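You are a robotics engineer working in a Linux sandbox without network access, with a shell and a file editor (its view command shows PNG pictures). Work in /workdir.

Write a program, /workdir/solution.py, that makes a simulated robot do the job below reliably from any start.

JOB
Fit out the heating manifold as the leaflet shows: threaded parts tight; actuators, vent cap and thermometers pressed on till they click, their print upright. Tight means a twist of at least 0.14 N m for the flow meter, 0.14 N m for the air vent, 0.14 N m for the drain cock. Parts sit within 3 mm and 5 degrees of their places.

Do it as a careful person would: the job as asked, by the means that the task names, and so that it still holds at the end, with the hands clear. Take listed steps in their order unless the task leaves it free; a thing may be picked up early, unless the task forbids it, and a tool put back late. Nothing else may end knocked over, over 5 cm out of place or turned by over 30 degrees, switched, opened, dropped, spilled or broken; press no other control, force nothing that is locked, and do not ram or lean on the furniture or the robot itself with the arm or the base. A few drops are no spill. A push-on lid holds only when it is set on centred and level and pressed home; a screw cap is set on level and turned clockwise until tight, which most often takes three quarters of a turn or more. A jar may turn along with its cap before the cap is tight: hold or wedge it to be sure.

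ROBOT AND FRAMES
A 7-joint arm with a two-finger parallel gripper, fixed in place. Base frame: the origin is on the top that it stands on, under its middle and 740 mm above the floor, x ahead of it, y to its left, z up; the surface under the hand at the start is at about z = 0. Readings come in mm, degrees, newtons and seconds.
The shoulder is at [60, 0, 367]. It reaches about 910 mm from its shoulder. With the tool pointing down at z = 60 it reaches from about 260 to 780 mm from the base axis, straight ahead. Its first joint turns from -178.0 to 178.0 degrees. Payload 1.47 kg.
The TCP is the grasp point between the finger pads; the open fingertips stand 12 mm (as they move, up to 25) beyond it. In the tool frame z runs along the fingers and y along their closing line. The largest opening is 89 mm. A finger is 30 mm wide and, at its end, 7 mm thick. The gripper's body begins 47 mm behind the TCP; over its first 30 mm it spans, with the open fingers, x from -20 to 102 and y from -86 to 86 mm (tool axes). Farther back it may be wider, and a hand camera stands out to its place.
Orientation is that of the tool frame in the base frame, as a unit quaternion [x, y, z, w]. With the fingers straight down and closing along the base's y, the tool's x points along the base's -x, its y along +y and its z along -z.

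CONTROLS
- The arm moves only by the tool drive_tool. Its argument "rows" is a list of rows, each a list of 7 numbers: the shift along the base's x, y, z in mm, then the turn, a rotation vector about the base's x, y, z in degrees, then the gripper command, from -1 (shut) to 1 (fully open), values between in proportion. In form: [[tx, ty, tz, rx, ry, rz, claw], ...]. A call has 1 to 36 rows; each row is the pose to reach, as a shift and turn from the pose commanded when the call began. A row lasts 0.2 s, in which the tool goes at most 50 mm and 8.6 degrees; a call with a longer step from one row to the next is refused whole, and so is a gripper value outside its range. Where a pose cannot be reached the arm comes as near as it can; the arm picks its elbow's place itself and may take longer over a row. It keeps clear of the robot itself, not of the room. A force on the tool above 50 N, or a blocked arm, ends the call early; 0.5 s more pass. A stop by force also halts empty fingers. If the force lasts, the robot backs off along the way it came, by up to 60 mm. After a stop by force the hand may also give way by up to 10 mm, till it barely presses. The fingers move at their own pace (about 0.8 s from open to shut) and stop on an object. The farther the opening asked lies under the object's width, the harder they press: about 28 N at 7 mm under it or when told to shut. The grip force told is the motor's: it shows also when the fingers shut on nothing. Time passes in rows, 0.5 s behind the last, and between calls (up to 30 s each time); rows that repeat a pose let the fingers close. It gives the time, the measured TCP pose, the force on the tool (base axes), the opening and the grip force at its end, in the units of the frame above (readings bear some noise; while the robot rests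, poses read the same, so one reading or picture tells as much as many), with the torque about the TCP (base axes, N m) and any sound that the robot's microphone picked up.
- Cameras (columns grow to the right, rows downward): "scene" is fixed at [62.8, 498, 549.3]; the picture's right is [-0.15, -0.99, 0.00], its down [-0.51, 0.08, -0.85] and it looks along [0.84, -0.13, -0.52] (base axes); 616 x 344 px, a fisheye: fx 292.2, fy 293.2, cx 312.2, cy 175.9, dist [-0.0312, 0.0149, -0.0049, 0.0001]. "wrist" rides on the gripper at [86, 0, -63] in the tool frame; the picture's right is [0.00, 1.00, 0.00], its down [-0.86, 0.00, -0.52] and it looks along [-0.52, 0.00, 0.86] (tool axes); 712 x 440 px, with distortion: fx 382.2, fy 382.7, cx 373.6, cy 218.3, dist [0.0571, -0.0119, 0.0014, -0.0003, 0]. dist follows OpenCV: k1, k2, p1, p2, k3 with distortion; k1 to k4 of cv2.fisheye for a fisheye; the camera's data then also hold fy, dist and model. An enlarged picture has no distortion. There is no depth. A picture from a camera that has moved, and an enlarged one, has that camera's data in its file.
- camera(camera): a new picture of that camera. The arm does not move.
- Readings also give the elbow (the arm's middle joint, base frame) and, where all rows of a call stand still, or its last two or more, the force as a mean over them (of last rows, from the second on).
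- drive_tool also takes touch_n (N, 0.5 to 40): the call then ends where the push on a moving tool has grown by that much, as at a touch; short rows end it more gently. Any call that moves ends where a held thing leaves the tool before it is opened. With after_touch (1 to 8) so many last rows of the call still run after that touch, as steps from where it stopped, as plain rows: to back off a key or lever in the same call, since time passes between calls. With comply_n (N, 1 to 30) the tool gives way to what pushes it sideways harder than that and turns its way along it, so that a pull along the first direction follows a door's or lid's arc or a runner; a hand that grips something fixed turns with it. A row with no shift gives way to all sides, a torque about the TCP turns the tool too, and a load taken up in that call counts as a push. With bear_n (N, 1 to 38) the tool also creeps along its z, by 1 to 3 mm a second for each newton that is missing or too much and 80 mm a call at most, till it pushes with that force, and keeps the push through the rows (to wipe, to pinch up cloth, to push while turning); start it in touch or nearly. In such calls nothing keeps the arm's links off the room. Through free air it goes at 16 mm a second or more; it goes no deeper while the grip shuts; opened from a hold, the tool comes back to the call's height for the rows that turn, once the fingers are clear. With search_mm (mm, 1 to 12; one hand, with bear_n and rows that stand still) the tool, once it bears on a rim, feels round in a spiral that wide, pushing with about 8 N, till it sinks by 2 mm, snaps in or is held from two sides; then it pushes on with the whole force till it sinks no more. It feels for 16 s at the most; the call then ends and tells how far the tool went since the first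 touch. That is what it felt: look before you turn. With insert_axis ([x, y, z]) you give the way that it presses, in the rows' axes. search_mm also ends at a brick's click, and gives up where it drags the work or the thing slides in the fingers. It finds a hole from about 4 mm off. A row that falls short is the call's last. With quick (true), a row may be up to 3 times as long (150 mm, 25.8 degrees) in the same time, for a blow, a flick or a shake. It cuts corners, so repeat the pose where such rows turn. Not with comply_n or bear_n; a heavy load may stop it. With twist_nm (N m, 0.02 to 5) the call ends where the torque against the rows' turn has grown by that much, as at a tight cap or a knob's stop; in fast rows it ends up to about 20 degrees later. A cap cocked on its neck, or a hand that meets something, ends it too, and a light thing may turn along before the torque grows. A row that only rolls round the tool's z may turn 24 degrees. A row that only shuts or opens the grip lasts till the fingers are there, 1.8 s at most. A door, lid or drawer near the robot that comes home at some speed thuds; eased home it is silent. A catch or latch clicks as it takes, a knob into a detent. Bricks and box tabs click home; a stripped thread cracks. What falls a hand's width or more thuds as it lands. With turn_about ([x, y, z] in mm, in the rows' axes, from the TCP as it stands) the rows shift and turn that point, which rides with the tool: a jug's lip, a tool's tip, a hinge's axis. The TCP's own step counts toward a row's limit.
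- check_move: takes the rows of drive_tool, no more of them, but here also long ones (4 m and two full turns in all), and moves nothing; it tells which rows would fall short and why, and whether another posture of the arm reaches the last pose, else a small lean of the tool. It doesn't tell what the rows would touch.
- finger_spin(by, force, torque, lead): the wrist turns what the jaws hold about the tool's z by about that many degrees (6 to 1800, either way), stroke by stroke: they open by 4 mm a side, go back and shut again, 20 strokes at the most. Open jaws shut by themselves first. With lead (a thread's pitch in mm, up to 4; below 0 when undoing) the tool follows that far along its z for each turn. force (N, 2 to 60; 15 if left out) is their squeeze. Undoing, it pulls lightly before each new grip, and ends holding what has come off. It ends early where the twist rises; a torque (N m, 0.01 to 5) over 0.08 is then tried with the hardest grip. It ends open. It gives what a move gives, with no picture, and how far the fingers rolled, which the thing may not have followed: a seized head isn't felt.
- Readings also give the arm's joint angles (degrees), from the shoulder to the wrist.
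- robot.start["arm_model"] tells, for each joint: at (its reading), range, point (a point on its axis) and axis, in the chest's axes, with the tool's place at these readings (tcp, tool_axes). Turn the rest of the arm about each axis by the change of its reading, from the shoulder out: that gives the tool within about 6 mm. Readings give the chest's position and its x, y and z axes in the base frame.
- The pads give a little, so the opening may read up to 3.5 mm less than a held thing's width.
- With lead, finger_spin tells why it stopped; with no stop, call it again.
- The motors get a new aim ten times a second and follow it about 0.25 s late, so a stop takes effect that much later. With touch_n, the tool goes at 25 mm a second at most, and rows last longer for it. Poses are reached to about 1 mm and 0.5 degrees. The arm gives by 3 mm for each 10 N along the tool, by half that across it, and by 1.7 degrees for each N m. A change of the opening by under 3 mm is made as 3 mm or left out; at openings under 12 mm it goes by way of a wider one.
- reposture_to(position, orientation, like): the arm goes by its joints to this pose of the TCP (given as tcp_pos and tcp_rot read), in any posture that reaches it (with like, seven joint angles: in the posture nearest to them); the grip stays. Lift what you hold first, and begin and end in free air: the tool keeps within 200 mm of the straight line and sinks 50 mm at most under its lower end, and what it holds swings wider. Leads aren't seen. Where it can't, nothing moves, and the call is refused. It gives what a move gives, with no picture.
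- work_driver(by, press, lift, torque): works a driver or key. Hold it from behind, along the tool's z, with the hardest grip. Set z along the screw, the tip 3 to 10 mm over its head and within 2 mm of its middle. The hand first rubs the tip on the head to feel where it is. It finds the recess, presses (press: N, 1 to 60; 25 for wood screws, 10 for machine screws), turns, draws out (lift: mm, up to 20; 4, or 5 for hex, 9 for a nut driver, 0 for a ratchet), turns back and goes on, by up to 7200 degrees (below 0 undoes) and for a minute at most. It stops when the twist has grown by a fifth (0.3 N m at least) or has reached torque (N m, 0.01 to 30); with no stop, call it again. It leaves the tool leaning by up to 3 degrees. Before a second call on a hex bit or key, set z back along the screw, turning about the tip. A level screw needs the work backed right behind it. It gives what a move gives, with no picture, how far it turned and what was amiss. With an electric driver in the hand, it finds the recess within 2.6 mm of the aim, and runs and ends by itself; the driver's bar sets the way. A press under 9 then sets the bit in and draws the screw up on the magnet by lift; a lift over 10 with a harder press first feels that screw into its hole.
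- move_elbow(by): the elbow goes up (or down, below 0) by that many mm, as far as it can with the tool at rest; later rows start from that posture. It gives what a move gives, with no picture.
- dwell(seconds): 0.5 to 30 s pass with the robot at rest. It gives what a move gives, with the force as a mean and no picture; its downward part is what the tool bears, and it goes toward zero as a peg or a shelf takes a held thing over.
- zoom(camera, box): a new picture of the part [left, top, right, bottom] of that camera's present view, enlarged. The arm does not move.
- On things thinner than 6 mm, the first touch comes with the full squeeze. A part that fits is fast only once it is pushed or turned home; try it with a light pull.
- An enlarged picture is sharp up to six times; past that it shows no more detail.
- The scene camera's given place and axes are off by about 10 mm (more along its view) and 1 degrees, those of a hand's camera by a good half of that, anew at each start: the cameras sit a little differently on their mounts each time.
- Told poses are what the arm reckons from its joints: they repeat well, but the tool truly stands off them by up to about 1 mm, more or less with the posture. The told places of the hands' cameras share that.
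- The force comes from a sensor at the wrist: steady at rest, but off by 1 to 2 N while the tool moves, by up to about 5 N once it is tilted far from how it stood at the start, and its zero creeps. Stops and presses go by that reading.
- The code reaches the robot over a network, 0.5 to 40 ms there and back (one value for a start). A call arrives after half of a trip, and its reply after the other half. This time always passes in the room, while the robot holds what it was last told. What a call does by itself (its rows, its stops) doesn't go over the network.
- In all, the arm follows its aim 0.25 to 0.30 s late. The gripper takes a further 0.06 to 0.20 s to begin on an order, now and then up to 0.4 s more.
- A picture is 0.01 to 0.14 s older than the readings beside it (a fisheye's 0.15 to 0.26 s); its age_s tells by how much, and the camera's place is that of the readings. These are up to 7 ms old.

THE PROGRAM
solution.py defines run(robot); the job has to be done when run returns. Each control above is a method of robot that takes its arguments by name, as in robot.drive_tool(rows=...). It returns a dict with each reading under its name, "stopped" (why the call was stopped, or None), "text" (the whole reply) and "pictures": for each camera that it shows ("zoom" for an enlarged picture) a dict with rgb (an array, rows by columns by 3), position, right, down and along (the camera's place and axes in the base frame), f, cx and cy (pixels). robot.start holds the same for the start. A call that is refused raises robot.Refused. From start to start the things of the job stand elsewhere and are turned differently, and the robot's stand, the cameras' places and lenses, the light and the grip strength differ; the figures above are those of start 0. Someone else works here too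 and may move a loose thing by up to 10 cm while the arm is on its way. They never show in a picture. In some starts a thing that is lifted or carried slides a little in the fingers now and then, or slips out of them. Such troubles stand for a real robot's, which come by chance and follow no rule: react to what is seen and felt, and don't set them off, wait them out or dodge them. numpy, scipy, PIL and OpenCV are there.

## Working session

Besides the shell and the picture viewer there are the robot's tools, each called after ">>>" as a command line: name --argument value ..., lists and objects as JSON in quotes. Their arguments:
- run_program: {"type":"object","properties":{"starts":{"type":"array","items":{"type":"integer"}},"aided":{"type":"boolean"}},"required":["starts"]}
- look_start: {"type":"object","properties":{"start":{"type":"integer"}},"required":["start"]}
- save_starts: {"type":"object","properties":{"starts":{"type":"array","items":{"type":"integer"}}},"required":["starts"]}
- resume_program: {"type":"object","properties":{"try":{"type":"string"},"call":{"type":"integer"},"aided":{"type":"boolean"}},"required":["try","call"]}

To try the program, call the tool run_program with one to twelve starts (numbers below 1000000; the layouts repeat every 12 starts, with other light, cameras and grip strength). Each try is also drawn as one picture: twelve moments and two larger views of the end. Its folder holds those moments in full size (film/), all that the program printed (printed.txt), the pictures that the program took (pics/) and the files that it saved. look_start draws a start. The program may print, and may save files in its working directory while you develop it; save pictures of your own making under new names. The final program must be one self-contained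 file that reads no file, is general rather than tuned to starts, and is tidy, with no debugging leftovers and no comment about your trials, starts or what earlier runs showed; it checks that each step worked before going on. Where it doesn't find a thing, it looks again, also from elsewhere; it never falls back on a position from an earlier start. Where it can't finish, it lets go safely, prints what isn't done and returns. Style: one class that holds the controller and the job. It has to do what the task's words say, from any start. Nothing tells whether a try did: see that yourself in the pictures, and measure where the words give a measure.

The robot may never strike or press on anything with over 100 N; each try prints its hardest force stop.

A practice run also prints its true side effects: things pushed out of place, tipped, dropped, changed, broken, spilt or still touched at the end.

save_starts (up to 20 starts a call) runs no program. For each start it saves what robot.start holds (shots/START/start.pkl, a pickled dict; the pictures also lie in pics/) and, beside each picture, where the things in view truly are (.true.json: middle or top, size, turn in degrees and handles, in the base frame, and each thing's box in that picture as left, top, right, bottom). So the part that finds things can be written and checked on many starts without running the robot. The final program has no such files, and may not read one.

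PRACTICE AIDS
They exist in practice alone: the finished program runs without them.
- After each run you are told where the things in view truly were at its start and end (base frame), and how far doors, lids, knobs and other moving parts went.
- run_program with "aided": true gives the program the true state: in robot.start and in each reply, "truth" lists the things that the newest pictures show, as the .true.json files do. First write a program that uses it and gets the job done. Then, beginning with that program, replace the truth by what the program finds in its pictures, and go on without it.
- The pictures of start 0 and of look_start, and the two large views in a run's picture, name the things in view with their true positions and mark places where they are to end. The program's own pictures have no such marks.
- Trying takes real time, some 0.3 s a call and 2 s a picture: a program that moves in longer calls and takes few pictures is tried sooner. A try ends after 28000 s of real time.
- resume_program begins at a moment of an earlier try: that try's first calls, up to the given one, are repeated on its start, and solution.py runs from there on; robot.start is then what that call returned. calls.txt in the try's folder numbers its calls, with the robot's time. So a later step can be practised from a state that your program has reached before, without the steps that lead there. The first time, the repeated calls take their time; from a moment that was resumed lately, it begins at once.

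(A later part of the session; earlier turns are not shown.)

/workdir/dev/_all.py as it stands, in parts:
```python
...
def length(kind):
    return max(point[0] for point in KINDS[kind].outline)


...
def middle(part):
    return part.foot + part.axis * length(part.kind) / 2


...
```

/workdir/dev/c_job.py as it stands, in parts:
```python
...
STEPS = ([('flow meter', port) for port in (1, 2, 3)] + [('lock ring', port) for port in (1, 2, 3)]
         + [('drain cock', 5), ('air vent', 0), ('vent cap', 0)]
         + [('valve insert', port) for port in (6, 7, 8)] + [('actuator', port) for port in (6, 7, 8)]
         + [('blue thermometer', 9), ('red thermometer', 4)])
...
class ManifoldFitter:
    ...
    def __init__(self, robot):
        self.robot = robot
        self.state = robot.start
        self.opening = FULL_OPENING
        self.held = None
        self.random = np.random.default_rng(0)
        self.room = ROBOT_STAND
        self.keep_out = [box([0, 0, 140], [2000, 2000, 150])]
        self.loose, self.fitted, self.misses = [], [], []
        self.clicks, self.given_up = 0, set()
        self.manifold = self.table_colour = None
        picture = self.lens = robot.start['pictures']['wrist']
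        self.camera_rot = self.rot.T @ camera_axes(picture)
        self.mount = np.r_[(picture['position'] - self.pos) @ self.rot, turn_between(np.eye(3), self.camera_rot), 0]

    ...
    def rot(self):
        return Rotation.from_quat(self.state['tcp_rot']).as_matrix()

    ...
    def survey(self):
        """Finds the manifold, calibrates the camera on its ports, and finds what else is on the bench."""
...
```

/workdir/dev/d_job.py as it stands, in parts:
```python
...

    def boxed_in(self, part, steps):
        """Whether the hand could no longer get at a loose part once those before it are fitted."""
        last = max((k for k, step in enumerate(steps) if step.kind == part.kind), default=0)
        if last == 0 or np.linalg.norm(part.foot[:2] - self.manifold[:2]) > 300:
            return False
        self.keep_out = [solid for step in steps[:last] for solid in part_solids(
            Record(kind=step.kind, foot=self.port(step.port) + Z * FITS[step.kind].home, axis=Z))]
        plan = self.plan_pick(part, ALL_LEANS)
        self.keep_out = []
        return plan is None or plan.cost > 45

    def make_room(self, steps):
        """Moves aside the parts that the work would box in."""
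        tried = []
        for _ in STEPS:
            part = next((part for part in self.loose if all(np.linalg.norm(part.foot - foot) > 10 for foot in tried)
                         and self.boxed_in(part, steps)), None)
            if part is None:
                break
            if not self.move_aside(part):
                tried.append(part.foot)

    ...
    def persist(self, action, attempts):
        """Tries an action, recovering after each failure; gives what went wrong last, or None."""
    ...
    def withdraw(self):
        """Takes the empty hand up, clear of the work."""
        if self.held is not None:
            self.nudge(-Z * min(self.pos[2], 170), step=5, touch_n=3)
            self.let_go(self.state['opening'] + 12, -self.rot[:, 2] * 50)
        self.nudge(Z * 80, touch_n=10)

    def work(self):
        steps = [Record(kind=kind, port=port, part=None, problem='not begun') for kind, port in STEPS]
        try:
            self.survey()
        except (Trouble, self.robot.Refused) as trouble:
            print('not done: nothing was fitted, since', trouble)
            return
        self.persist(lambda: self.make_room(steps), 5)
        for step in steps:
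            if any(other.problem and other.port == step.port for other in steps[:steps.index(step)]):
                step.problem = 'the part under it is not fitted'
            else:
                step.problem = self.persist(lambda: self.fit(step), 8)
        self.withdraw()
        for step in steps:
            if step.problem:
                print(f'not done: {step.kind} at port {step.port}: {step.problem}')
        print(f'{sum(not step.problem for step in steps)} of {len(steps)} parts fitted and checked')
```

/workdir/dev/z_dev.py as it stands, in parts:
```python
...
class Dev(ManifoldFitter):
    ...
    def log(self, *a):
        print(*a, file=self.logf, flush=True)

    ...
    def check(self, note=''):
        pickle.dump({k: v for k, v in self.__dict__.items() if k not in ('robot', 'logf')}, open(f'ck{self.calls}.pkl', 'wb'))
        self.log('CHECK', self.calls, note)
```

```bash
cd /workdir && sed -n 300,569p dev/b_vis.py
```

```text
def carried(places, points, shifted=True):
    """Points of a thing on the table in the base frame, for rows of its (x, y, yaw)."""
    places = np.atleast_2d(places)
    return points @ np.swapaxes(about_z(np.radians(places[:, 2])), 1, 2) + shifted * places[:, None] * [1, 1, 0]


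def patch(xs, ys, z, material):
    return [(x, y, z, material) for x in xs for y in ys]


def manifold_spots():
    spots = patch((45, 48, 51), range(152, 188, 3), 67, RED) + patch((-45, -48, -51), range(152, 188, 3), 67, BLUE)
    spots += patch((-58, -48, -38, 38, 48, 58), [y + d for y in (-90, -30, 30, 90) for d in (-6, 6)], 57, STEEL)
    for place, radii in PORTS:
        spots += [(*point, BRASS) for point in place + circle(radii[-1] - 2, 0, np.arange(0, 360, 40))[0]]
    return np.array(spots)


def paint_score(views, spots, places):
    """Mean agreement of coloured spots (x, y, z, material) with the views that see them, for rows of (x, y, yaw)."""
    agree = np.stack([colour_fit(view, view.fits, carried(places, spots[:, :3]), spots[:, 3].astype(int))
                      for view in views]).astype(float)
    return (agree.sum(0) / np.maximum(np.abs(agree).sum(0), 0.8)).mean(1)


def line_score(views, lines, places):
    """Mean agreement of straight edges, given by their ends, with the views, for rows of (x, y, yaw)."""
    points = np.vstack([np.linspace(a, b, 30) for a, b in lines])
    ways = np.repeat([unit(np.subtract(b, a)) for a, b in lines], 30, 0)
    return sum(edge_fit(view, carried(places, points), carried(places, ways, False)).mean(1) for view in views)


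def find_manifold(view):
    """Rough (x, y, yaw) of the manifold from its red and blue handles, or None."""
    spots, found = manifold_spots(), [(None, 0.45)]
    reds, blues = (unproject(view, peaks(view.fits[colour] > 0, 5, 0.25), 67) for colour in (RED, BLUE))
    for red in reds:
        for blue in blues:
            if abs(np.linalg.norm(red - blue) - 96) < 14:
                yaw = bearing(red - blue)
                guess = np.r_[((red + blue) / 2 - 169 * heading(yaw + 90))[:2], yaw]
                found.append(climb(lambda places: paint_score([view], spots, places), guess, (10, 10, 3), 6, 150))
    return max(found, key=lambda item: item[1])[0]


def find_leaflet(views, manifold):
    """(x, y, yaw) of the leaflet, which stands like a tent behind the manifold, or None."""
    face = [(-96.5 * (1 - share), y, 265 * share, WHITE) for share in (0.02, 0.1, 0.25, 0.5) for y in range(-204, 205, 24)]
    spots = np.array(face + patch((-103, -115), range(-200, 201, 20), 0, TABLE)
                     + patch((-95, -85, -75), (-235, -218, 218, 235), 0, TABLE))
    lines = [((-96.5, -210, 0), (-96.5, 210, 0))] + [((-96.5, y, 0), (0, y, 265)) for y in (-210, 210)]
    guess = manifold + 300 * heading(manifold[2])
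    place, score = climb(lambda places: paint_score(views, spots, places), guess, (50, 60, 10), 7, 300)
    return climb(lambda places: line_score(views, lines, places), place, (4, 6, 1), 5, 200)[0] if score > 0.4 else None


def find_holders(views, manifold):
    """(x, y, yaw) of the wooden boards on the table."""
    spots = np.array(patch((-48, -24, 0, 24, 48), range(-82, 83, 18), 14, WOOD)
                     + patch((-66, 66), range(-80, 81, 16), 0, TABLE) + patch(range(-48, 49, 16), (-101, 101), 0, TABLE))
    rim = [(-55, -90, 14), (55, -90, 14), (55, 90, 14), (-55, 90, 14)]
    lines = list(zip(rim, rim[1:] + rim[:1]))
    cells = carried(manifold, np.mgrid[-370:370:10, -590:590:10, 14:15].reshape(3, -1).T)
    wood = np.max([colour_fit(view, view.fits, cells, WOOD) - np.maximum(colour_fit(view, view.fits, cells, WHITE), 0)
                   for view in views], 0).reshape(74, 118)
    found = []
    for column, row in peaks(wood > 0, 4, 0.5)[:5].astype(int):
        guesses = np.array([[*cells[0, row * 118 + column, :2], yaw] for yaw in range(0, 180, 15)])
        place, score = climb(lambda places: paint_score(views, spots, places),
                             guesses[paint_score(views, spots, guesses).argmax()], (14, 14, 7), 6, 100)
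        if score > 0.45:
            found.append(climb(lambda places: line_score(views, lines, places), place, (3, 3, 1.5), 5, 120)[0])
    return found


def placed(place, solids):
    """Solids given in the frame (x, y, yaw) of a thing on the table, in the base frame."""
    rot = turn(Z * place[2])
    return [np.r_[rot @ s[:3] + place * [1, 1, 0], (rot @ s[3:12].reshape(3, 3)).ravel(), s[12:]] for s in solids]


def manifold_solids(place):
    solids = [box([0, y, 2], [96, 14, 2.5]) for y in (-90, 90)]
    for x in (48, -48):
        solids += [box([x, 22, 29], [18.5, 175, 29]), box([x, 169, 64], [6, 22, 7])]
        solids += [cylinder(np.array([x, y, 38.0]), -X, 0, 34, 12.5) for y in (-60, 0, 60)]
    solids += [cylinder(port, Z, -20, 0, radii[-1]) for port, radii in PORTS]
    solids += [cylinder(port, Z, -20, -10, 19) for port, radii in PORTS if radii == VALVE[1]]
    return placed(place, solids)


def bench_solids(place):
    """The walls behind and beside the bench that the manifold is screwed to, and what stands at its far end."""
    return placed(place, [box([620, 0, 500], [200, 1200, 500]), box([0, 830, 500], [1200, 200, 500]),
                          box([0, -900, 70], [900, 290, 70]), box([365, -520, 55], [60, 95, 55])])


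def leaflet_solids(place):
    faces = [box([side * 48, 0, 132], [4, 212, 143], turn(Y * -20 * side)) for side in (1, -1)]
    return placed(place, faces + [box([0, 0, 70], [40, 210, 70])])


def holder_solid(place):
    return placed(place, [box([0, 0, 8], [56, 91, 8])])[0]


def part_solids(part):
    """Cylinders round a part, the corners of its hexagon included."""
    outline, nut = KINDS[part.kind].outline, KINDS[part.kind].nut
    steps = [(h0, h1, max(r0, r1)) for (h0, r0, _), (h1, r1, _) in zip(outline, outline[1:]) if h1 > h0]
    bands = []
    for low, high, radius in steps:
        radius *= 1.15 if (low, high) == nut else 1
        if bands and abs(bands[-1][2] - radius) < 1.1:
            bands[-1] = (bands[-1][0], high, max(radius, bands[-1][2]))
        else:
            bands.append((low, high, radius))
    return [cylinder(part.foot, part.axis, *band) for band in bands]


def middle(part):
    return part.foot + part.axis * length(part.kind) / 2


def overlap(a, b):
    """Whether two sightings are too close to be different parts."""
    ends = [part.foot + part.axis * np.linspace(5, length(part.kind) - 5, 5)[:, None] for part in (a, b)]
    widths = [max(point[1] for point in KINDS[part.kind].outline) for part in (a, b)]
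    return np.linalg.norm((ends[0][:, None] - ends[1])[..., :2], axis=-1).min() < max(max(widths), 0.6 * sum(widths))


def sighting(view, fits, kind, foot, axis):
    """A part at a pose, with how much of it the view shows and how well."""
    looks, frames = facing(view, kind, foot[None], axis[None])
    agree = colour_fit(view, fits, looks.spots @ frames + foot, looks.paint)[0].astype(float)
    body, shown = looks.paint != TABLE, agree != 0
    groups = [agree[(looks.paint == paint) & shown] for paint in set(looks.paint[body])]
    match = [group.mean() for group in groups if len(group) > 0.08 * body.sum()] or [-1]
    halo = agree[~body & shown]
    return Record(kind=kind, foot=foot, axis=axis, shown=shown[body].mean(), match=np.mean(match),
                  apart=halo.mean() if len(halo) else 0, score=part_colour_score(view, fits, kind, foot[None], axis[None])[0])


def find_parts(view, fits, kinds):
    """The parts that a view shows resting on the table."""
    found = []
    scale = view.focal[0] * max(-view.axes[2, 2], 0.5) / view.place[2]
    for kind in kinds:
        material, height, radius = KINDS[kind].mark
        steps = (-14, -7, 0, 7, 14) if radius > 20 else (-5, 0, 5)
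        nudges = np.array([(x, y, 0) for x in steps for y in steps])
        for pixel in peaks(fits[material] > 0, 0.5 * radius * scale, 2.4 / radius if radius > 20 else 0.18)[:12]:
            for tilt in KINDS[kind].rests:
                def score(spots):
                    return part_colour_score(view, fits, kind, *resting(kind, tilt, spots))

                guesses = []
                for way in range(0, 360, 30) if tilt % 180 else [0]:
                    feet, axes = resting(kind, tilt, np.array([[0.0, 0, way]]))
                    mark = feet[0] + axes[0] * height
                    spots = np.r_[(unproject(view, pixel, mark[2])[0] - mark)[:2], way] + nudges
                    scores = score(spots)
                    guesses.append((scores.max(), spots[scores.argmax()]))
                best, spot = max(guesses, key=lambda guess: guess[0])
                if best > -60:
                    spot = climb(score, spot, (3, 3, 10 * bool(tilt % 180)), 4, 40)[0]
                    feet, axes = resting(kind, tilt, spot[None])
                    part = sighting(view, fits, kind, feet[0], axes[0])
                    if part.match > 0.1 and part.shown > 0.45 and part.score > 30:
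                        spot, part.outline = climb(lambda spots: part_edge_score(view, kind, *resting(kind, tilt, spots)),
                                                   spot, (0.8, 0.8, 3 * bool(tilt % 180)), 4, 50)
                        (part.foot,), (part.axis,) = resting(kind, tilt, spot[None])
                        part.tilt = tilt
                        part.worth = part.score * (part.outline + 0.1) ** 2 * (1 if tilt == KINDS[kind].rests[0] else 0.7)
                        found.append(part)
    kept = []
    for part in sorted(found, key=lambda part: -part.worth):
        if part.outline > 0.12 and not any(overlap(part, other) for other in kept):
            kept.append(part)
    return [part for part in kept if part.match > 0.25 and part.apart > 0.2 and part.shown > 0.6
            and part.outline > (0.15 if part.kind == 'air vent' else 0.33)]


def find_rim(view, middle, radii, reach):
    """Best middle of level concentric edges within reach of a guess, and how well they show."""
    points, ways = (np.vstack(part) for part in zip(*(circle(r, 0, np.arange(0, 360, 12)) for r in radii)))
    for span in (reach, reach / 8):
        steps = np.linspace(-span, span, 17)
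        middles = middle + np.array([(x, y, 0) for x in steps for y in steps])
        scores = edge_fit(view, middles[:, None] + points, ways).mean(1)
        middle = middles[scores.argmax()]
    return middle, scores.max()


def calibrate(views, mount, place):
    """Refines the camera's mount and the manifold's place together, from the ports' rims in all views."""
    guess = first = np.r_[mount, place]
    ports = np.array([port for port, _ in PORTS])
    for reach in (14, 5, 2):
        sightings = []
        for view in views:
            aim(view, guess[:7])
            seen = []
            for k, port in enumerate(carried(guess[7:], ports)[0]):
                if sample(view.clear.astype(np.float32), project(view, port + circle(16, 0, np.arange(0, 360, 45))[0])[None]).min() > 0.9:
                    middle, score = find_rim(view, port, PORTS[k][1], reach)
                    if score > 0.2:
                        seen.append((k, project(view, middle)))
            if seen:
                sightings.append((view, [k for k, _ in seen], np.array([pixel for _, pixel in seen])))

        def misses(x):
            world = carried(x[7:], ports)[0]
            errors = [(project(aim(view, x[:7]), world[seen]) - pixels).ravel() for view, seen, pixels in sightings]
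            return np.concatenate(errors + [(x - first)[:7] / [30, 30, 30, 6, 6, 6, 1]])

        result = least_squares(misses, guess, loss='cauchy', f_scale=0.7)
        guess = result.x
    for view in views:
        aim(view, guess[:7])
    return guess[:7], guess[7:], int((np.abs(result.fun[:-7]) < 0.7).sum()) // 2


def dial_marks():
    """Points on a dial's ticks and letters and on the blank between them, with the print upright along y."""
    strokes = [(-7.8, -7.4, -4.4, -7.4), (-6.1, -7.4, -6.1, -10.9), (-3.4, -7.3, -3.4, -10.9), (0.4, -7.3, 0.4, -10.9),
               (3.5, -7.3, 3.5, -10.9), (5.2, -7.3, 5.2, -10.9), (0.8, -7.4, 2, -10.7), (3.1, -7.4, 2, -10.7),
               (5.6, -7.4, 7.2, -7.4), (5.6, -9.2, 7.2, -9.2)] + [(-3, y, -0.8, y) for y in (-7.4, -9, -10.7)]
    letters = np.vstack([np.linspace((a, b, 0), (c, d, 0), 4) for a, b, c, d in strokes])
    ticks = np.vstack([circle(r, 0, np.arange(-30, 211, 30))[0] for r in np.linspace(12.8, 15.6, 8)])
    blank = np.vstack([circle(r, 0, np.r_[-15:200:30, 225:316:10])[0] for r in (13.5, 15)])
    return np.vstack([letters, ticks]), blank


def read_dial(view, centre):
    """The bearing in which a level dial's print points up, and how clearly the view shows it."""
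    scale = view.focal[0] / np.linalg.norm(view.place - centre)
    grey = view.rgb[..., 0].astype(np.float32)
    paper = cv2.morphologyEx(grey, cv2.MORPH_CLOSE, np.ones((int(1.6 * scale) | 1,) * 2))
    ink = np.tanh((paper - grey) / (paper + 20) / 0.12) * (paper > 70) * view.clear
    marks, blank = dial_marks()

    def score(guesses, blur):
        image = cv2.GaussianBlur(ink.astype(np.float32), (0, 0), blur * scale)
        dark, light = (sample(image, project(view, centre + guesses[:, None, :3] + points @ about_z(np.radians(-guesses[:, 3]))))
                       for points in (marks, blank))
        return dark.mean(1) - light.mean(1)

    guesses = np.mgrid[-2.5:2.6:0.5, -2.5:2.6:0.5, 0:1, 0:360:2].reshape(4, -1).T
    guess = guesses[score(guesses, 0.35).argmax()]
    guess, clarity = climb(lambda rows: score(rows, 0.15), guess, (0.4, 0.4, 0.8, 1.5), 6, 300)
    return guess[3] + 90, clarity


def refit_held(view, kind, foot, axis):
    """The pose of a held part that best fits a view, if it may have slid and turned between the pads."""
    rot, scale = view.tool_rot, view.focal[0] / 110
    pivot, sharp = view.tool_pos + 15 * rot[:, 2], view.edges

    def poses(slides):
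        swings = Rotation.from_rotvec(slides[:, 3:] * rot[:, 1], degrees=True).as_matrix()
        return pivot + swings @ (foot - pivot) + slides[:, :3] @ rot.T, swings @ axis

    slide = np.zeros(4)
    for blur, spread, tries in ((0.8, (3, 0.3, 4, 7), 1500), (0.3, (1, 0.3, 1.2, 2.5), 400), (0.12, (0.3, 0.15, 0.4, 1), 300)):
        view.edges = cv2.GaussianBlur(sharp, (0, 0), blur * scale)
        slide, score = climb(lambda slides: part_edge_score(view, kind, *poses(slides)), slide, spread, 3, tries)
    (foot,), (axis,) = poses(slide[None])
    return Record(foot=foot, axis=axis, slide=slide, outline=score)
```

```bash
cd /workdir && cat dev/z_dev.py dev/plan.py dev/off.py dev/t.py dev/sh.py dev/data.py dev/vt.py
```

```text
import pickle, os, time, traceback
np.set_printoptions(precision=1, suppress=True, linewidth=200)


class Dev(ManifoldFitter):
    def __init__(self, robot, resume=None):
        self.calls, self.shots, self.logf, self.truth = 0, 0, open('log.txt', 'w'), {}
        if resume:
            self.__dict__.update(pickle.load(open(f'/workdir/runs/{resume[0]}/ck{resume[1]}.pkl', 'rb')))
            self.robot, self.state = robot, robot.start
        else:
            super().__init__(robot)

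    def log(self, *a):
        print(*a, file=self.logf, flush=True)

    def call(self, control, **a):
        brief = {k: v for k, v in a.items() if k not in ('rows', 'like', 'orientation', 'position', 'camera', 'box')}
        if 'rows' in a:
            brief['n'], brief['last'] = len(a['rows']), np.round(a['rows'][-1], 1).tolist()
        try:
            r = super().call(control, **a)
        except self.robot.Refused as e:
            self.log(self.calls, control, brief, 'REFUSED', e, self.joints, np.round(a.get('like', 0), 1), np.round(a.get('position', 0)))
            raise
        self.calls += 1
        extra = [l for l in r['text'].split('\n') if not l.startswith(('clock', 'tcp_', 'wrist_force', 'torque:', 'opening', 'finger_force', 'joint angles', 'elbow', 'chest', 'truth', 'joints allow'))]
        if 'tcp_pos' in r and control not in ('camera', 'zoom'):
            self.log(self.calls, f"t={r['clock']:.0f}", control[:5], brief, 'p', self.pos, 'F', r['wrist_force'], 'T', r['torque'], 'w', r['opening'], 'g', r['finger_force'], '|', r['stopped'] or '', ' '.join(extra)[:400])
        for t in r.get('truth') or []:
            self.truth[t['name'], round(t['centre'][0] / 8), round(t['centre'][1] / 8)] = t
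        if control in ('camera', 'zoom') and getattr(self, 'watch', None):
            T = [t for t in r.get('truth') or [] if self.watch in t['name']]
            if T:
                t = min(T, key=lambda t: np.linalg.norm(np.array(t['centre']) - self.pos))
                self.log('   TRUE', {k: v for k, v in t.items() if k not in ('box', 'name')})
        return r

    def snap(self, *a, **k):
        v = super().snap(*a, **k)
        self.shots += 1
        self.log(self.calls, 'shot', self.shots)
        cv2.imwrite(f's{self.shots:03}.png', v.rgb[:, :, ::-1])
        pickle.dump({k: x for k, x in v.__dict__.items() if k not in ('fits', 'edges', 'clear', 'rgb', 'valid')} | {'T': self.table_colour}, open(f's{self.shots:03}.pkl', 'wb'))
        return v

    def check(self, note=''):
        pickle.dump({k: v for k, v in self.__dict__.items() if k not in ('robot', 'logf')}, open(f'ck{self.calls}.pkl', 'wb'))
        self.log('CHECK', self.calls, note)

# offline plan of the whole job on the 12 layouts
exec(open('/workdir/dev/off.py').read())
_v=open('/workdir/dev/vt.py').read().split('\n'); exec(_v[0]); exec('\n'.join(_v[2:]))
def world(s):
    f=f'/workdir/dev/world{s}.pkl'
    j=offline('015',29)
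    if not os.path.exists(f):
        L,V,pl,lf,H,TR=scene(s)
        j.manifold=pl; j.loose=[]; j.fitted=[]
        j.room=ROBOT_STAND + bench_solids(pl) + manifold_solids(pl) + leaflet_solids(lf)+[holder_solid(h) for h in H]
        for v in V: j.note_parts(v)
        def err(p): return min([np.linalg.norm(middle(p)[:2]-t['centre'][:2]) for t in TR if t['name']==p.kind]+[999])
        print(s,'found',len(j.loose),'false',[(p.kind,middle(p).round()) for p in j.loose if err(p)>8],'missing',j.missing(),'err',np.mean([err(p) for p in j.loose if err(p)<8]))
        pickle.dump((pl,lf,H,[p for p in j.loose if err(p)<8 or len(j.known(p.kind))<=j.to_fit(p.kind)]),open(f,'wb'))
    pl,lf,H,j.loose=pickle.load(open(f,'rb')); j.manifold=pl; j.fitted=[]
    j.room=ROBOT_STAND + bench_solids(pl) + manifold_solids(pl) + leaflet_solids(lf)+[holder_solid(h) for h in H]
    return j
def simulate(s):
    j=world(s); out=[]; j.state["tcp_pos"]=[400,0,300]
    def go(q):
        w=j.route(q)
        if w is None: out.append('NOROUTE')
        j.state['joint angles']=q
    j.go=go
    j.set_fingers=lambda o: j.state.update(opening=o)
    def take(part,plan):
        j.set_fingers(plan.opening); go(plan.postures[1]); j.forget(part); j.held=plan.hold; j.state.update({'opening':plan.hold.width,'joint angles':plan.postures[2]})
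        out.append(f'{plan.hold.lean}/{plan.hold.flip}:{plan.cost:.0f},{plan.total:.0f}')
    def put_down(ts):
        for t in ts:
            p=j.plan_place(j.held,t)
            if p: break
        go(p.postures[1]); j.loose.append(Record(kind=j.held.kind,foot=p.foot,axis=p.frame[:,2],tilt=t.tilt,trust=0)); out.append(f'ASIDE({j.held.kind},{t.tilt})'); j.held=None; j.state['joint angles']=p.postures[2]
    j.take=take; j.put_down=put_down; j.search=lambda *a:False
    steps=[Record(kind=k,port=p,part=None) for k,p in STEPS]; t0=time.time()
    j.make_room(steps)
    for st in steps:
        out.append('| '+st.kind.split()[-1][:4]); fit=FITS[st.kind]
        st.part=Record(kind=st.kind,foot=j.port(st.port)+Z*fit.home,axis=Z)
        try:
            j.fetch(st); p=j.plan_place(j.held,j.port_target(st)); go(p.postures[1]); j.held=None; j.state['joint angles']=p.postures[2]
        except Trouble as e: out.append('!!'+str(e))
        j.fitted.append(st.part)
        try:
            h=hold_of(st.kind,0,0)
            if fit.finish in('screw','dial'): out.append('s%d'%j.stand_over(st.part.foot+h.pos,h.width+(16 if fit.finish=='screw' else 10),(120,90,60,45,30,15))[1])
            j.stand_over(st.part.foot+Z*(fit.top+24),fit.straddle)
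        except Trouble as e: out.append('!!'+str(e))
    print(s,f'{time.time()-t0:.0f}s',' '.join(out),flush=True)
if __name__=='__main__':
    for s in sys.argv[1:]: simulate(int(s))
import sys,os; sys.path.insert(0,'/workdir/dev'); from tile import tile
_src=''.join(open(f'/workdir/dev/{f}.py').read() for f in ('a_geo','b_vis','b_grip','c_job','d_job','z_dev')); open('/workdir/dev/_all.py','w').write(_src)
exec(compile(_src,'/workdir/dev/_all.py','exec'))
import glob
def rundir(p): return sorted(glob.glob('/workdir/runs/'+p+'*'))[-1]
def offline(run,call):
    j=Dev.__new__(Dev); j.state={'joint angles':[34.7,3.6,7.3,113,-.5,63.4,-137.8],'opening':88.9}
    j.__dict__.update(keep_out=[],misses=[],clicks=0,given_up=set())
    j.__dict__.update(pickle.load(open(f'{rundir(run)}/ck{call}.pkl','rb'))); j.logf=sys.stdout
    return j
def shot(run,i):
    d=pickle.load(open(f'{rundir(run)}/s{i:03}.pkl','rb')); v=Record(**d); v.rgb=cv2.imread(f'{rundir(run)}/s{i:03}.png')[:,:,::-1].copy()
    v.valid=np.ones(v.rgb.shape[:2],bool); v.valid[[0,-1]]=v.valid[:,[0,-1]]=False
    return develop(v,d['T'])
__name__='x'; exec(open('/workdir/dev/plan.py').read())
def draw(j,sc=0.8):
    im=np.full((640,640,3),255,np.uint8)
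    def px(p): return np.c_[320-(p[:,1]-150)*sc*0.8, 560-p[:,0]*sc].astype(np.int32)
    for so in j.room:
        if so[12:15].max()<400: cv2.polylines(im,[cv2.convexHull(px(corners(so)))],True,(120,120,120),1)
    for p in j.loose:
        for so in part_solids(p): cv2.polylines(im,[cv2.convexHull(px(corners(so)))],True,(255,0,0),1)
        cv2.putText(im,p.kind.split()[-1][:4],tuple(int(x) for x in px(middle(p)[None])[0]+12),0,.4,(0,0,255))
    return im
for s,k in ((5,'air vent'),(10,'valve insert'),(8,'valve insert')):
    j=world(s); print(s,j.manifold)
    for p in j.known(k): print('  ',p.foot,p.axis,rel(j.manifold,middle(p)),p.tilt,len(j.pick_options(p,ALL_LEANS)), j.plan_pick(p,ALL_LEANS) is not None)
print(world(8).port(5))
tile([draw(world(s)) for s in (5,8,10)],3,'/workdir/v/a.png',.8)
import sys,cv2; sys.path.insert(0,'/workdir/dev'); from tile import tile
import glob
d=sorted(glob.glob('/workdir/runs/'+sys.argv[1]+'*'))[-1]; idx=eval(sys.argv[2]); 
tile([cv2.imread(f'{d}/s{i:03}.png') for i in idx],int(sys.argv[3]),'/workdir/v/a.png',float(sys.argv[4]),[str(i) for i in idx],rgb=False)
import pickle,glob,sys,numpy as np,cv2,time
sys.path.insert(0,'/workdir/dev')
from tile import tile
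np.set_printoptions(precision=2,suppress=True,linewidth=200)
def load(s):
    return pickle.load(open('/workdir/runs/012_start20/log.pkl' if s==8 else f'/workdir/runs/013_start{s}/log.pkl','rb'))
def truths(L):
    T={}
    for P in L:
        for t in P['truth'] or []:
            T[(t['name'],round(t['centre'][0]/8),round(t['centre'][1]/8))]=t
    return list(T.values())
exec(open('/workdir/dev/data.py').read())
exec(open('/workdir/dev/a_geo.py').read()); exec(open('/workdir/dev/b_vis.py').read())
def views_of(L,mount=None):
    P=L[0]; M=Rotation.from_matrix(np.c_[P['right'],P['down'],P['along']]).as_matrix()
    nominal=np.r_[P['R'].T@(P['position']-P['p']),Rotation.from_matrix(P['R'].T@M).as_rotvec(degrees=True),0]
    V=[]
    for P in L:
        R=Rotation.from_matrix(np.c_[P['right'],P['down'],P['along']]).as_matrix()@turn(nominal[3:6]).T
        V.append(aim(make_view(P,P['p'],R,P['opening']),nominal if mount is None else mount))
    return V,nominal
def tcol(V): return np.median(np.concatenate([v.rgb[:260:4,::4].reshape(-1,3) for v in V]),0)
def plane(v,o,ex,ey,hx,hy,res=.5,step=10):
    gx=np.arange(-hx,hx+1e-6,res); gy=np.arange(hy,-hy-1e-6,-res)
    pts=np.array(o,float)+gx[None,:,None]*np.array(ex)+gy[:,None,None]*np.array(ey)
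    im=sample(v.rgb,project(v,pts)).copy()
    if step:
        ox,oy=np.dot(o,ex),np.dot(o,ey)
        for x in np.arange(-(hx//step)*step,hx+1,step):
            k=int(round((x+hx)/res)); im[::6,k]=(0,255,255)
            if x%(2*step)==0: cv2.putText(im,str(int(x)),(k+2,len(im)-4),0,.35,(255,255,255))
        for y in np.arange(-(hy//step)*step,hy+1,step):
            k=int(round((hy-y)/res)); im[k,::6]=(0,255,255)
            if y%(2*step)==0: cv2.putText(im,str(int(y)),(2,k-2),0,.35,(255,255,255))
    return im
NAME={'valve actuator':'actuator'}
def scene(s):
    L=load(s); m,pl,T,lf,H=pickle.load(open('/workdir/dev/cal.pkl','rb'))[s]; V,_=views_of(L,m)
    for v in V: develop(v,T)
    TR=[dict(t,name=NAME.get(t['name'],t['name'])) for t in truths(L)]; TR=[t for t in TR if t['name'] in KINDS]
    return L,V,pl,lf,H,TR
def rel(pl,p): return turn(-Z*pl[2])@(np.array(p,float)-pl*[1,1,0])
```

```bash
cd /workdir && python3 - <<'E'
import re
p='dev/d_job.py'; s=open(p).read()
s=s.replace('''    def boxed_in(self, part, steps):
        """Whether the hand could no longer get at a loose part once those before it are fitted."""
        last = max((k for k, step in enumerate(steps) if step.kind == part.kind), default=0)''','''    def boxed_in(self, part):
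        """Whether the hand could no longer get at a loose part once those before it are fitted."""
        last = max((k for k, step in enumerate(self.steps) if step.kind == part.kind), default=0)''')
s=s.replace("for step in steps[:last] for solid","for step in self.steps[:last] for solid")
s=s.replace("def make_room(self, steps):","def make_room(self):").replace("self.boxed_in(part, steps)","self.boxed_in(part)")
i=s.index("    def work(self):")
s=s[:i]+'''    def assemble(self):
        for k, step in enumerate(self.steps):
            if any(other.problem and other.port == step.port for other in self.steps[:k]):
                step.problem = 'the part under it is not fitted'
            elif step.problem:
                step.problem = self.persist(lambda: self.fit(step), 8)
        self.withdraw()

    def report(self):
        for step in self.steps:
            if step.problem:
                print(f'not done: {step.kind} at port {step.port}: {step.problem}')
        print(f'{sum(not step.problem for step in self.steps)} of {len(self.steps)} parts fitted and checked')

    def work(self):
        try:
            self.survey()
            self.persist(self.make_room, 5)
            self.assemble()
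        except (Trouble, self.robot.Refused) as trouble:
            print('giving up, since', trouble)
        self.report()
'''
open(p,'w').write(s)
p='dev/c_job.py'; s=open(p).read()
s=s.replace("        self.clicks, self.given_up = 0, set()\n","        self.steps = [Record(kind=kind, port=port, part=None, problem='not begun') for kind, port in STEPS]\n        self.clicks, self.given_up = 0, set()\n")
open(p,'w').write(s)
p='dev/plan.py'; s=open(p).read()
s=s.replace("steps=[Record(kind=k,port=p,part=None) for k,p in STEPS]; t0","steps=j.steps=[Record(kind=k,port=p,part=None) for k,p in STEPS]; t0").replace("j.make_room(steps)","j.make_room()")
open(p,'w').write(s)
E
cat >> dev/z_dev.py <<'E'
    def nearest_truth(self, kind, near):
        T = [t for t in self.state.get('truth') or [] if kind in t['name']]
        return min(T, key=lambda t: np.linalg.norm(np.array(t['centre']) - near), default=None)

    def fit(self, step):
        self.check(f'{step.kind} {step.port}')
        self.watch = step.kind
        try:
            super().fit(step)
        except Trouble as e:
            self.log('TROUBLE', e)
            raise

    def make_room(self):
        self.check('make_room')
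        self.log('LOOSE', [(p.kind, middle(p).round().tolist(), p.tilt) for p in self.loose])
        super().make_room()

    def take(self, part, plan):
        self.watch = part.kind
        self.log('TAKE', part.kind, middle(part), part.axis * 10, 'lean', plan.hold.lean, plan.hold.flip, 'cost', round(plan.cost))
        super().take(part, plan)

    def locate(self, part):
        seen = super().locate(part)
        self.log('   SEEN', seen and (middle(seen), round(seen.outline, 2)))
        return seen

    def check_hold(self):
        before = self.held
        frame = self.rot @ before.rot.T
        guess = self.pos - frame @ before.pos + frame[:, 2] * length(before.kind) / 2
        r = super().check_hold()
        self.log('   HOLD guess', guess, 'fit', r.foot + r.axis * length(before.kind) / 2, r.axis * 100, 'slide', r.slide, round(r.outline, 2))
        return r

    def recover(self):
        self.log('RECOVER')
        super().recover()
E
cat > dev/e5.py <<'E'


def run(robot):
    Dev(robot).work()
E
cat > rs <<'E'
#!/bin/bash
# rs RUNDIR CALL : build a dev solution that resumes the job from a checkpoint
cat > /workdir/dev/e6.py <<P


def run(robot):
    j = Dev(robot, resume=('$(basename $(ls -d /workdir/runs/$1* | tail -1))', $2))
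    ${3:-pass}
    j.assemble()
    j.report()
P
/workdir/m e6
E
chmod +x rs; ./m e5; grep -n "truth" -r runs/024*/printed.txt | head -2; cat shots/11/*.true.json 2>/dev/null | head -30; ls shots/11
```

```text
pics
start.pkl
```

>>> run_program --starts '[11]' --aided true

```text
start 11: the program crashed; ended at 588 s after 303 calls; force stops 0; side effects: none; picture: runs/025_start11/film.png
truly, at the start (base frame, mm): lock ring middle [177.0, 496.0, 7.0], turned 39.0 degrees; valve insert middle [349.0, 241.0, 15.0], turned 70.0 degrees; lock ring middle [231.0, 699.0, 7.0], turned -74.0 degrees; valve insert middle [280.0, 31.0, 15.0], turned 87.0 degrees; lock ring middle [132.0, 430.0, 7.0], turned 149.0 degrees; valve insert middle [178.0, -273.0, 15.0], turned -117.0 degrees; flow meter middle [31.0, 377.0, 11.0], turned 8.0 degrees; valve actuator middle [499.0, -115.0, 20.0], turned 79.0 degrees; flow meter middle [416.0, 366.0, 11.0], turned 3.0 degrees; valve actuator middle [278.0, -263.0, 20.0], turned 116.0 degrees; flow meter middle [96.0, 678.0, 11.0], turned -42.0 degrees; valve actuator middle [348.0, -137.0, 20.0], turned -63.0 degrees; red thermometer middle [109.0, -228.0, 15.0], turned -154.0 degrees; blue thermometer middle [357.0, 20.0, 15.0], turned -147.0 degrees; air vent middle [420.0, 473.0, 17.0], turned 1.0 degrees; vent cap middle [59.0, 514.0, 7.0], turned -28.0 degrees
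truly, at the end (base frame, mm): lock ring middle [177.0, 496.0, 7.0], turned 39.0 degrees; valve insert middle [411.0, 242.0, 15.0], turned -62.0 degrees; lock ring middle [231.0, 699.0, 7.0], turned -74.0 degrees; valve insert middle [280.0, 31.0, 15.0], turned 87.0 degrees; lock ring middle [132.0, 430.0, 7.0], turned 149.0 degrees; flow meter middle [314.0, 140.0, 90.0], turned -50.0 degrees; valve actuator middle [499.0, -115.0, 20.0], turned 79.0 degrees; flow meter middle [390.0, 252.0, 11.0], turned 84.0 degrees; valve actuator middle [278.0, -263.0, 20.0], turned 116.0 degrees; flow meter middle [314.0, 200.0, 95.0], turned 38.0 degrees; valve actuator middle [348.0, -137.0, 20.0], turned -63.0 degrees; red thermometer middle [109.0, -228.0, 15.0], turned -154.0 degrees; blue thermometer middle [357.0, 20.0, 15.0], turned -147.0 degrees; air vent middle [420.0, 473.0, 17.0], turned 1.0 degrees; vent cap middle [59.0, 514.0, 7.0], turned -28.0 degrees; drain cock middle [496.0, 549.0, 14.0], turned -80.0 degrees
trouble: the flow meter did not go in
trouble: the flow meter is not in its port
trouble: the fingers did not get round the flow meter
trouble: the fingers did not get round the flow meter
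trouble: the fingers did not get round the flow meter
trouble: no flow meter was found
Traceback (most recent call last):
  File "solution.py", line 1778, in run
    Dev(robot).work()
    ~~~~~~~~~~~~~~~^^
  File "solution.py", line 1680, in work
    self.assemble()
    ~~~~~~~~~~~~~^^
  File "solution.py", line 1667, in assemble
    step.problem = self.persist(lambda: self.fit(step), 8)
                   ~~~~~~~~~~~~^^^^^^^^^^^^^^^^^^^^^^^^^^^
  File "solution.py", line 1642, in persist
    action()
    ~~~~~~^^
  File "solution.py", line 1667, in <lambda>
    step.problem = self.persist(lambda: self.fit(step), 8)
                                        ~~~~~~~~^^^^^^
  File "solution.py", line 1741, in fit
    self.check(f'{step.kind} {step.port}')
    ~~~~~~~~~~^^^^^^^^^^^^^^^^^^^^^^^^^^^^
  File "solution.py", line 1733, in check
    pickle.dump({k: v for k, v in self.__dict__.items() if k not in ('robot', 'logf')}, open(f'ck{self.calls}.pkl', 'wb'))
    ~~~~~~~~~~~^^^^^^^^^^^^^^^^^^^^^^^^^^^^^^^^^^^^^^^^^^^^^^^^^^^^^^^^^^^^^^^^^^^^^^^^^^^^^^^^^^^^^^^^^^^^^^^^^^^^^^^^^^^
_pickle.PicklingError: Can't pickle <class '<run_path>.Hopeless'>: import of module '<run_path>' failed
```

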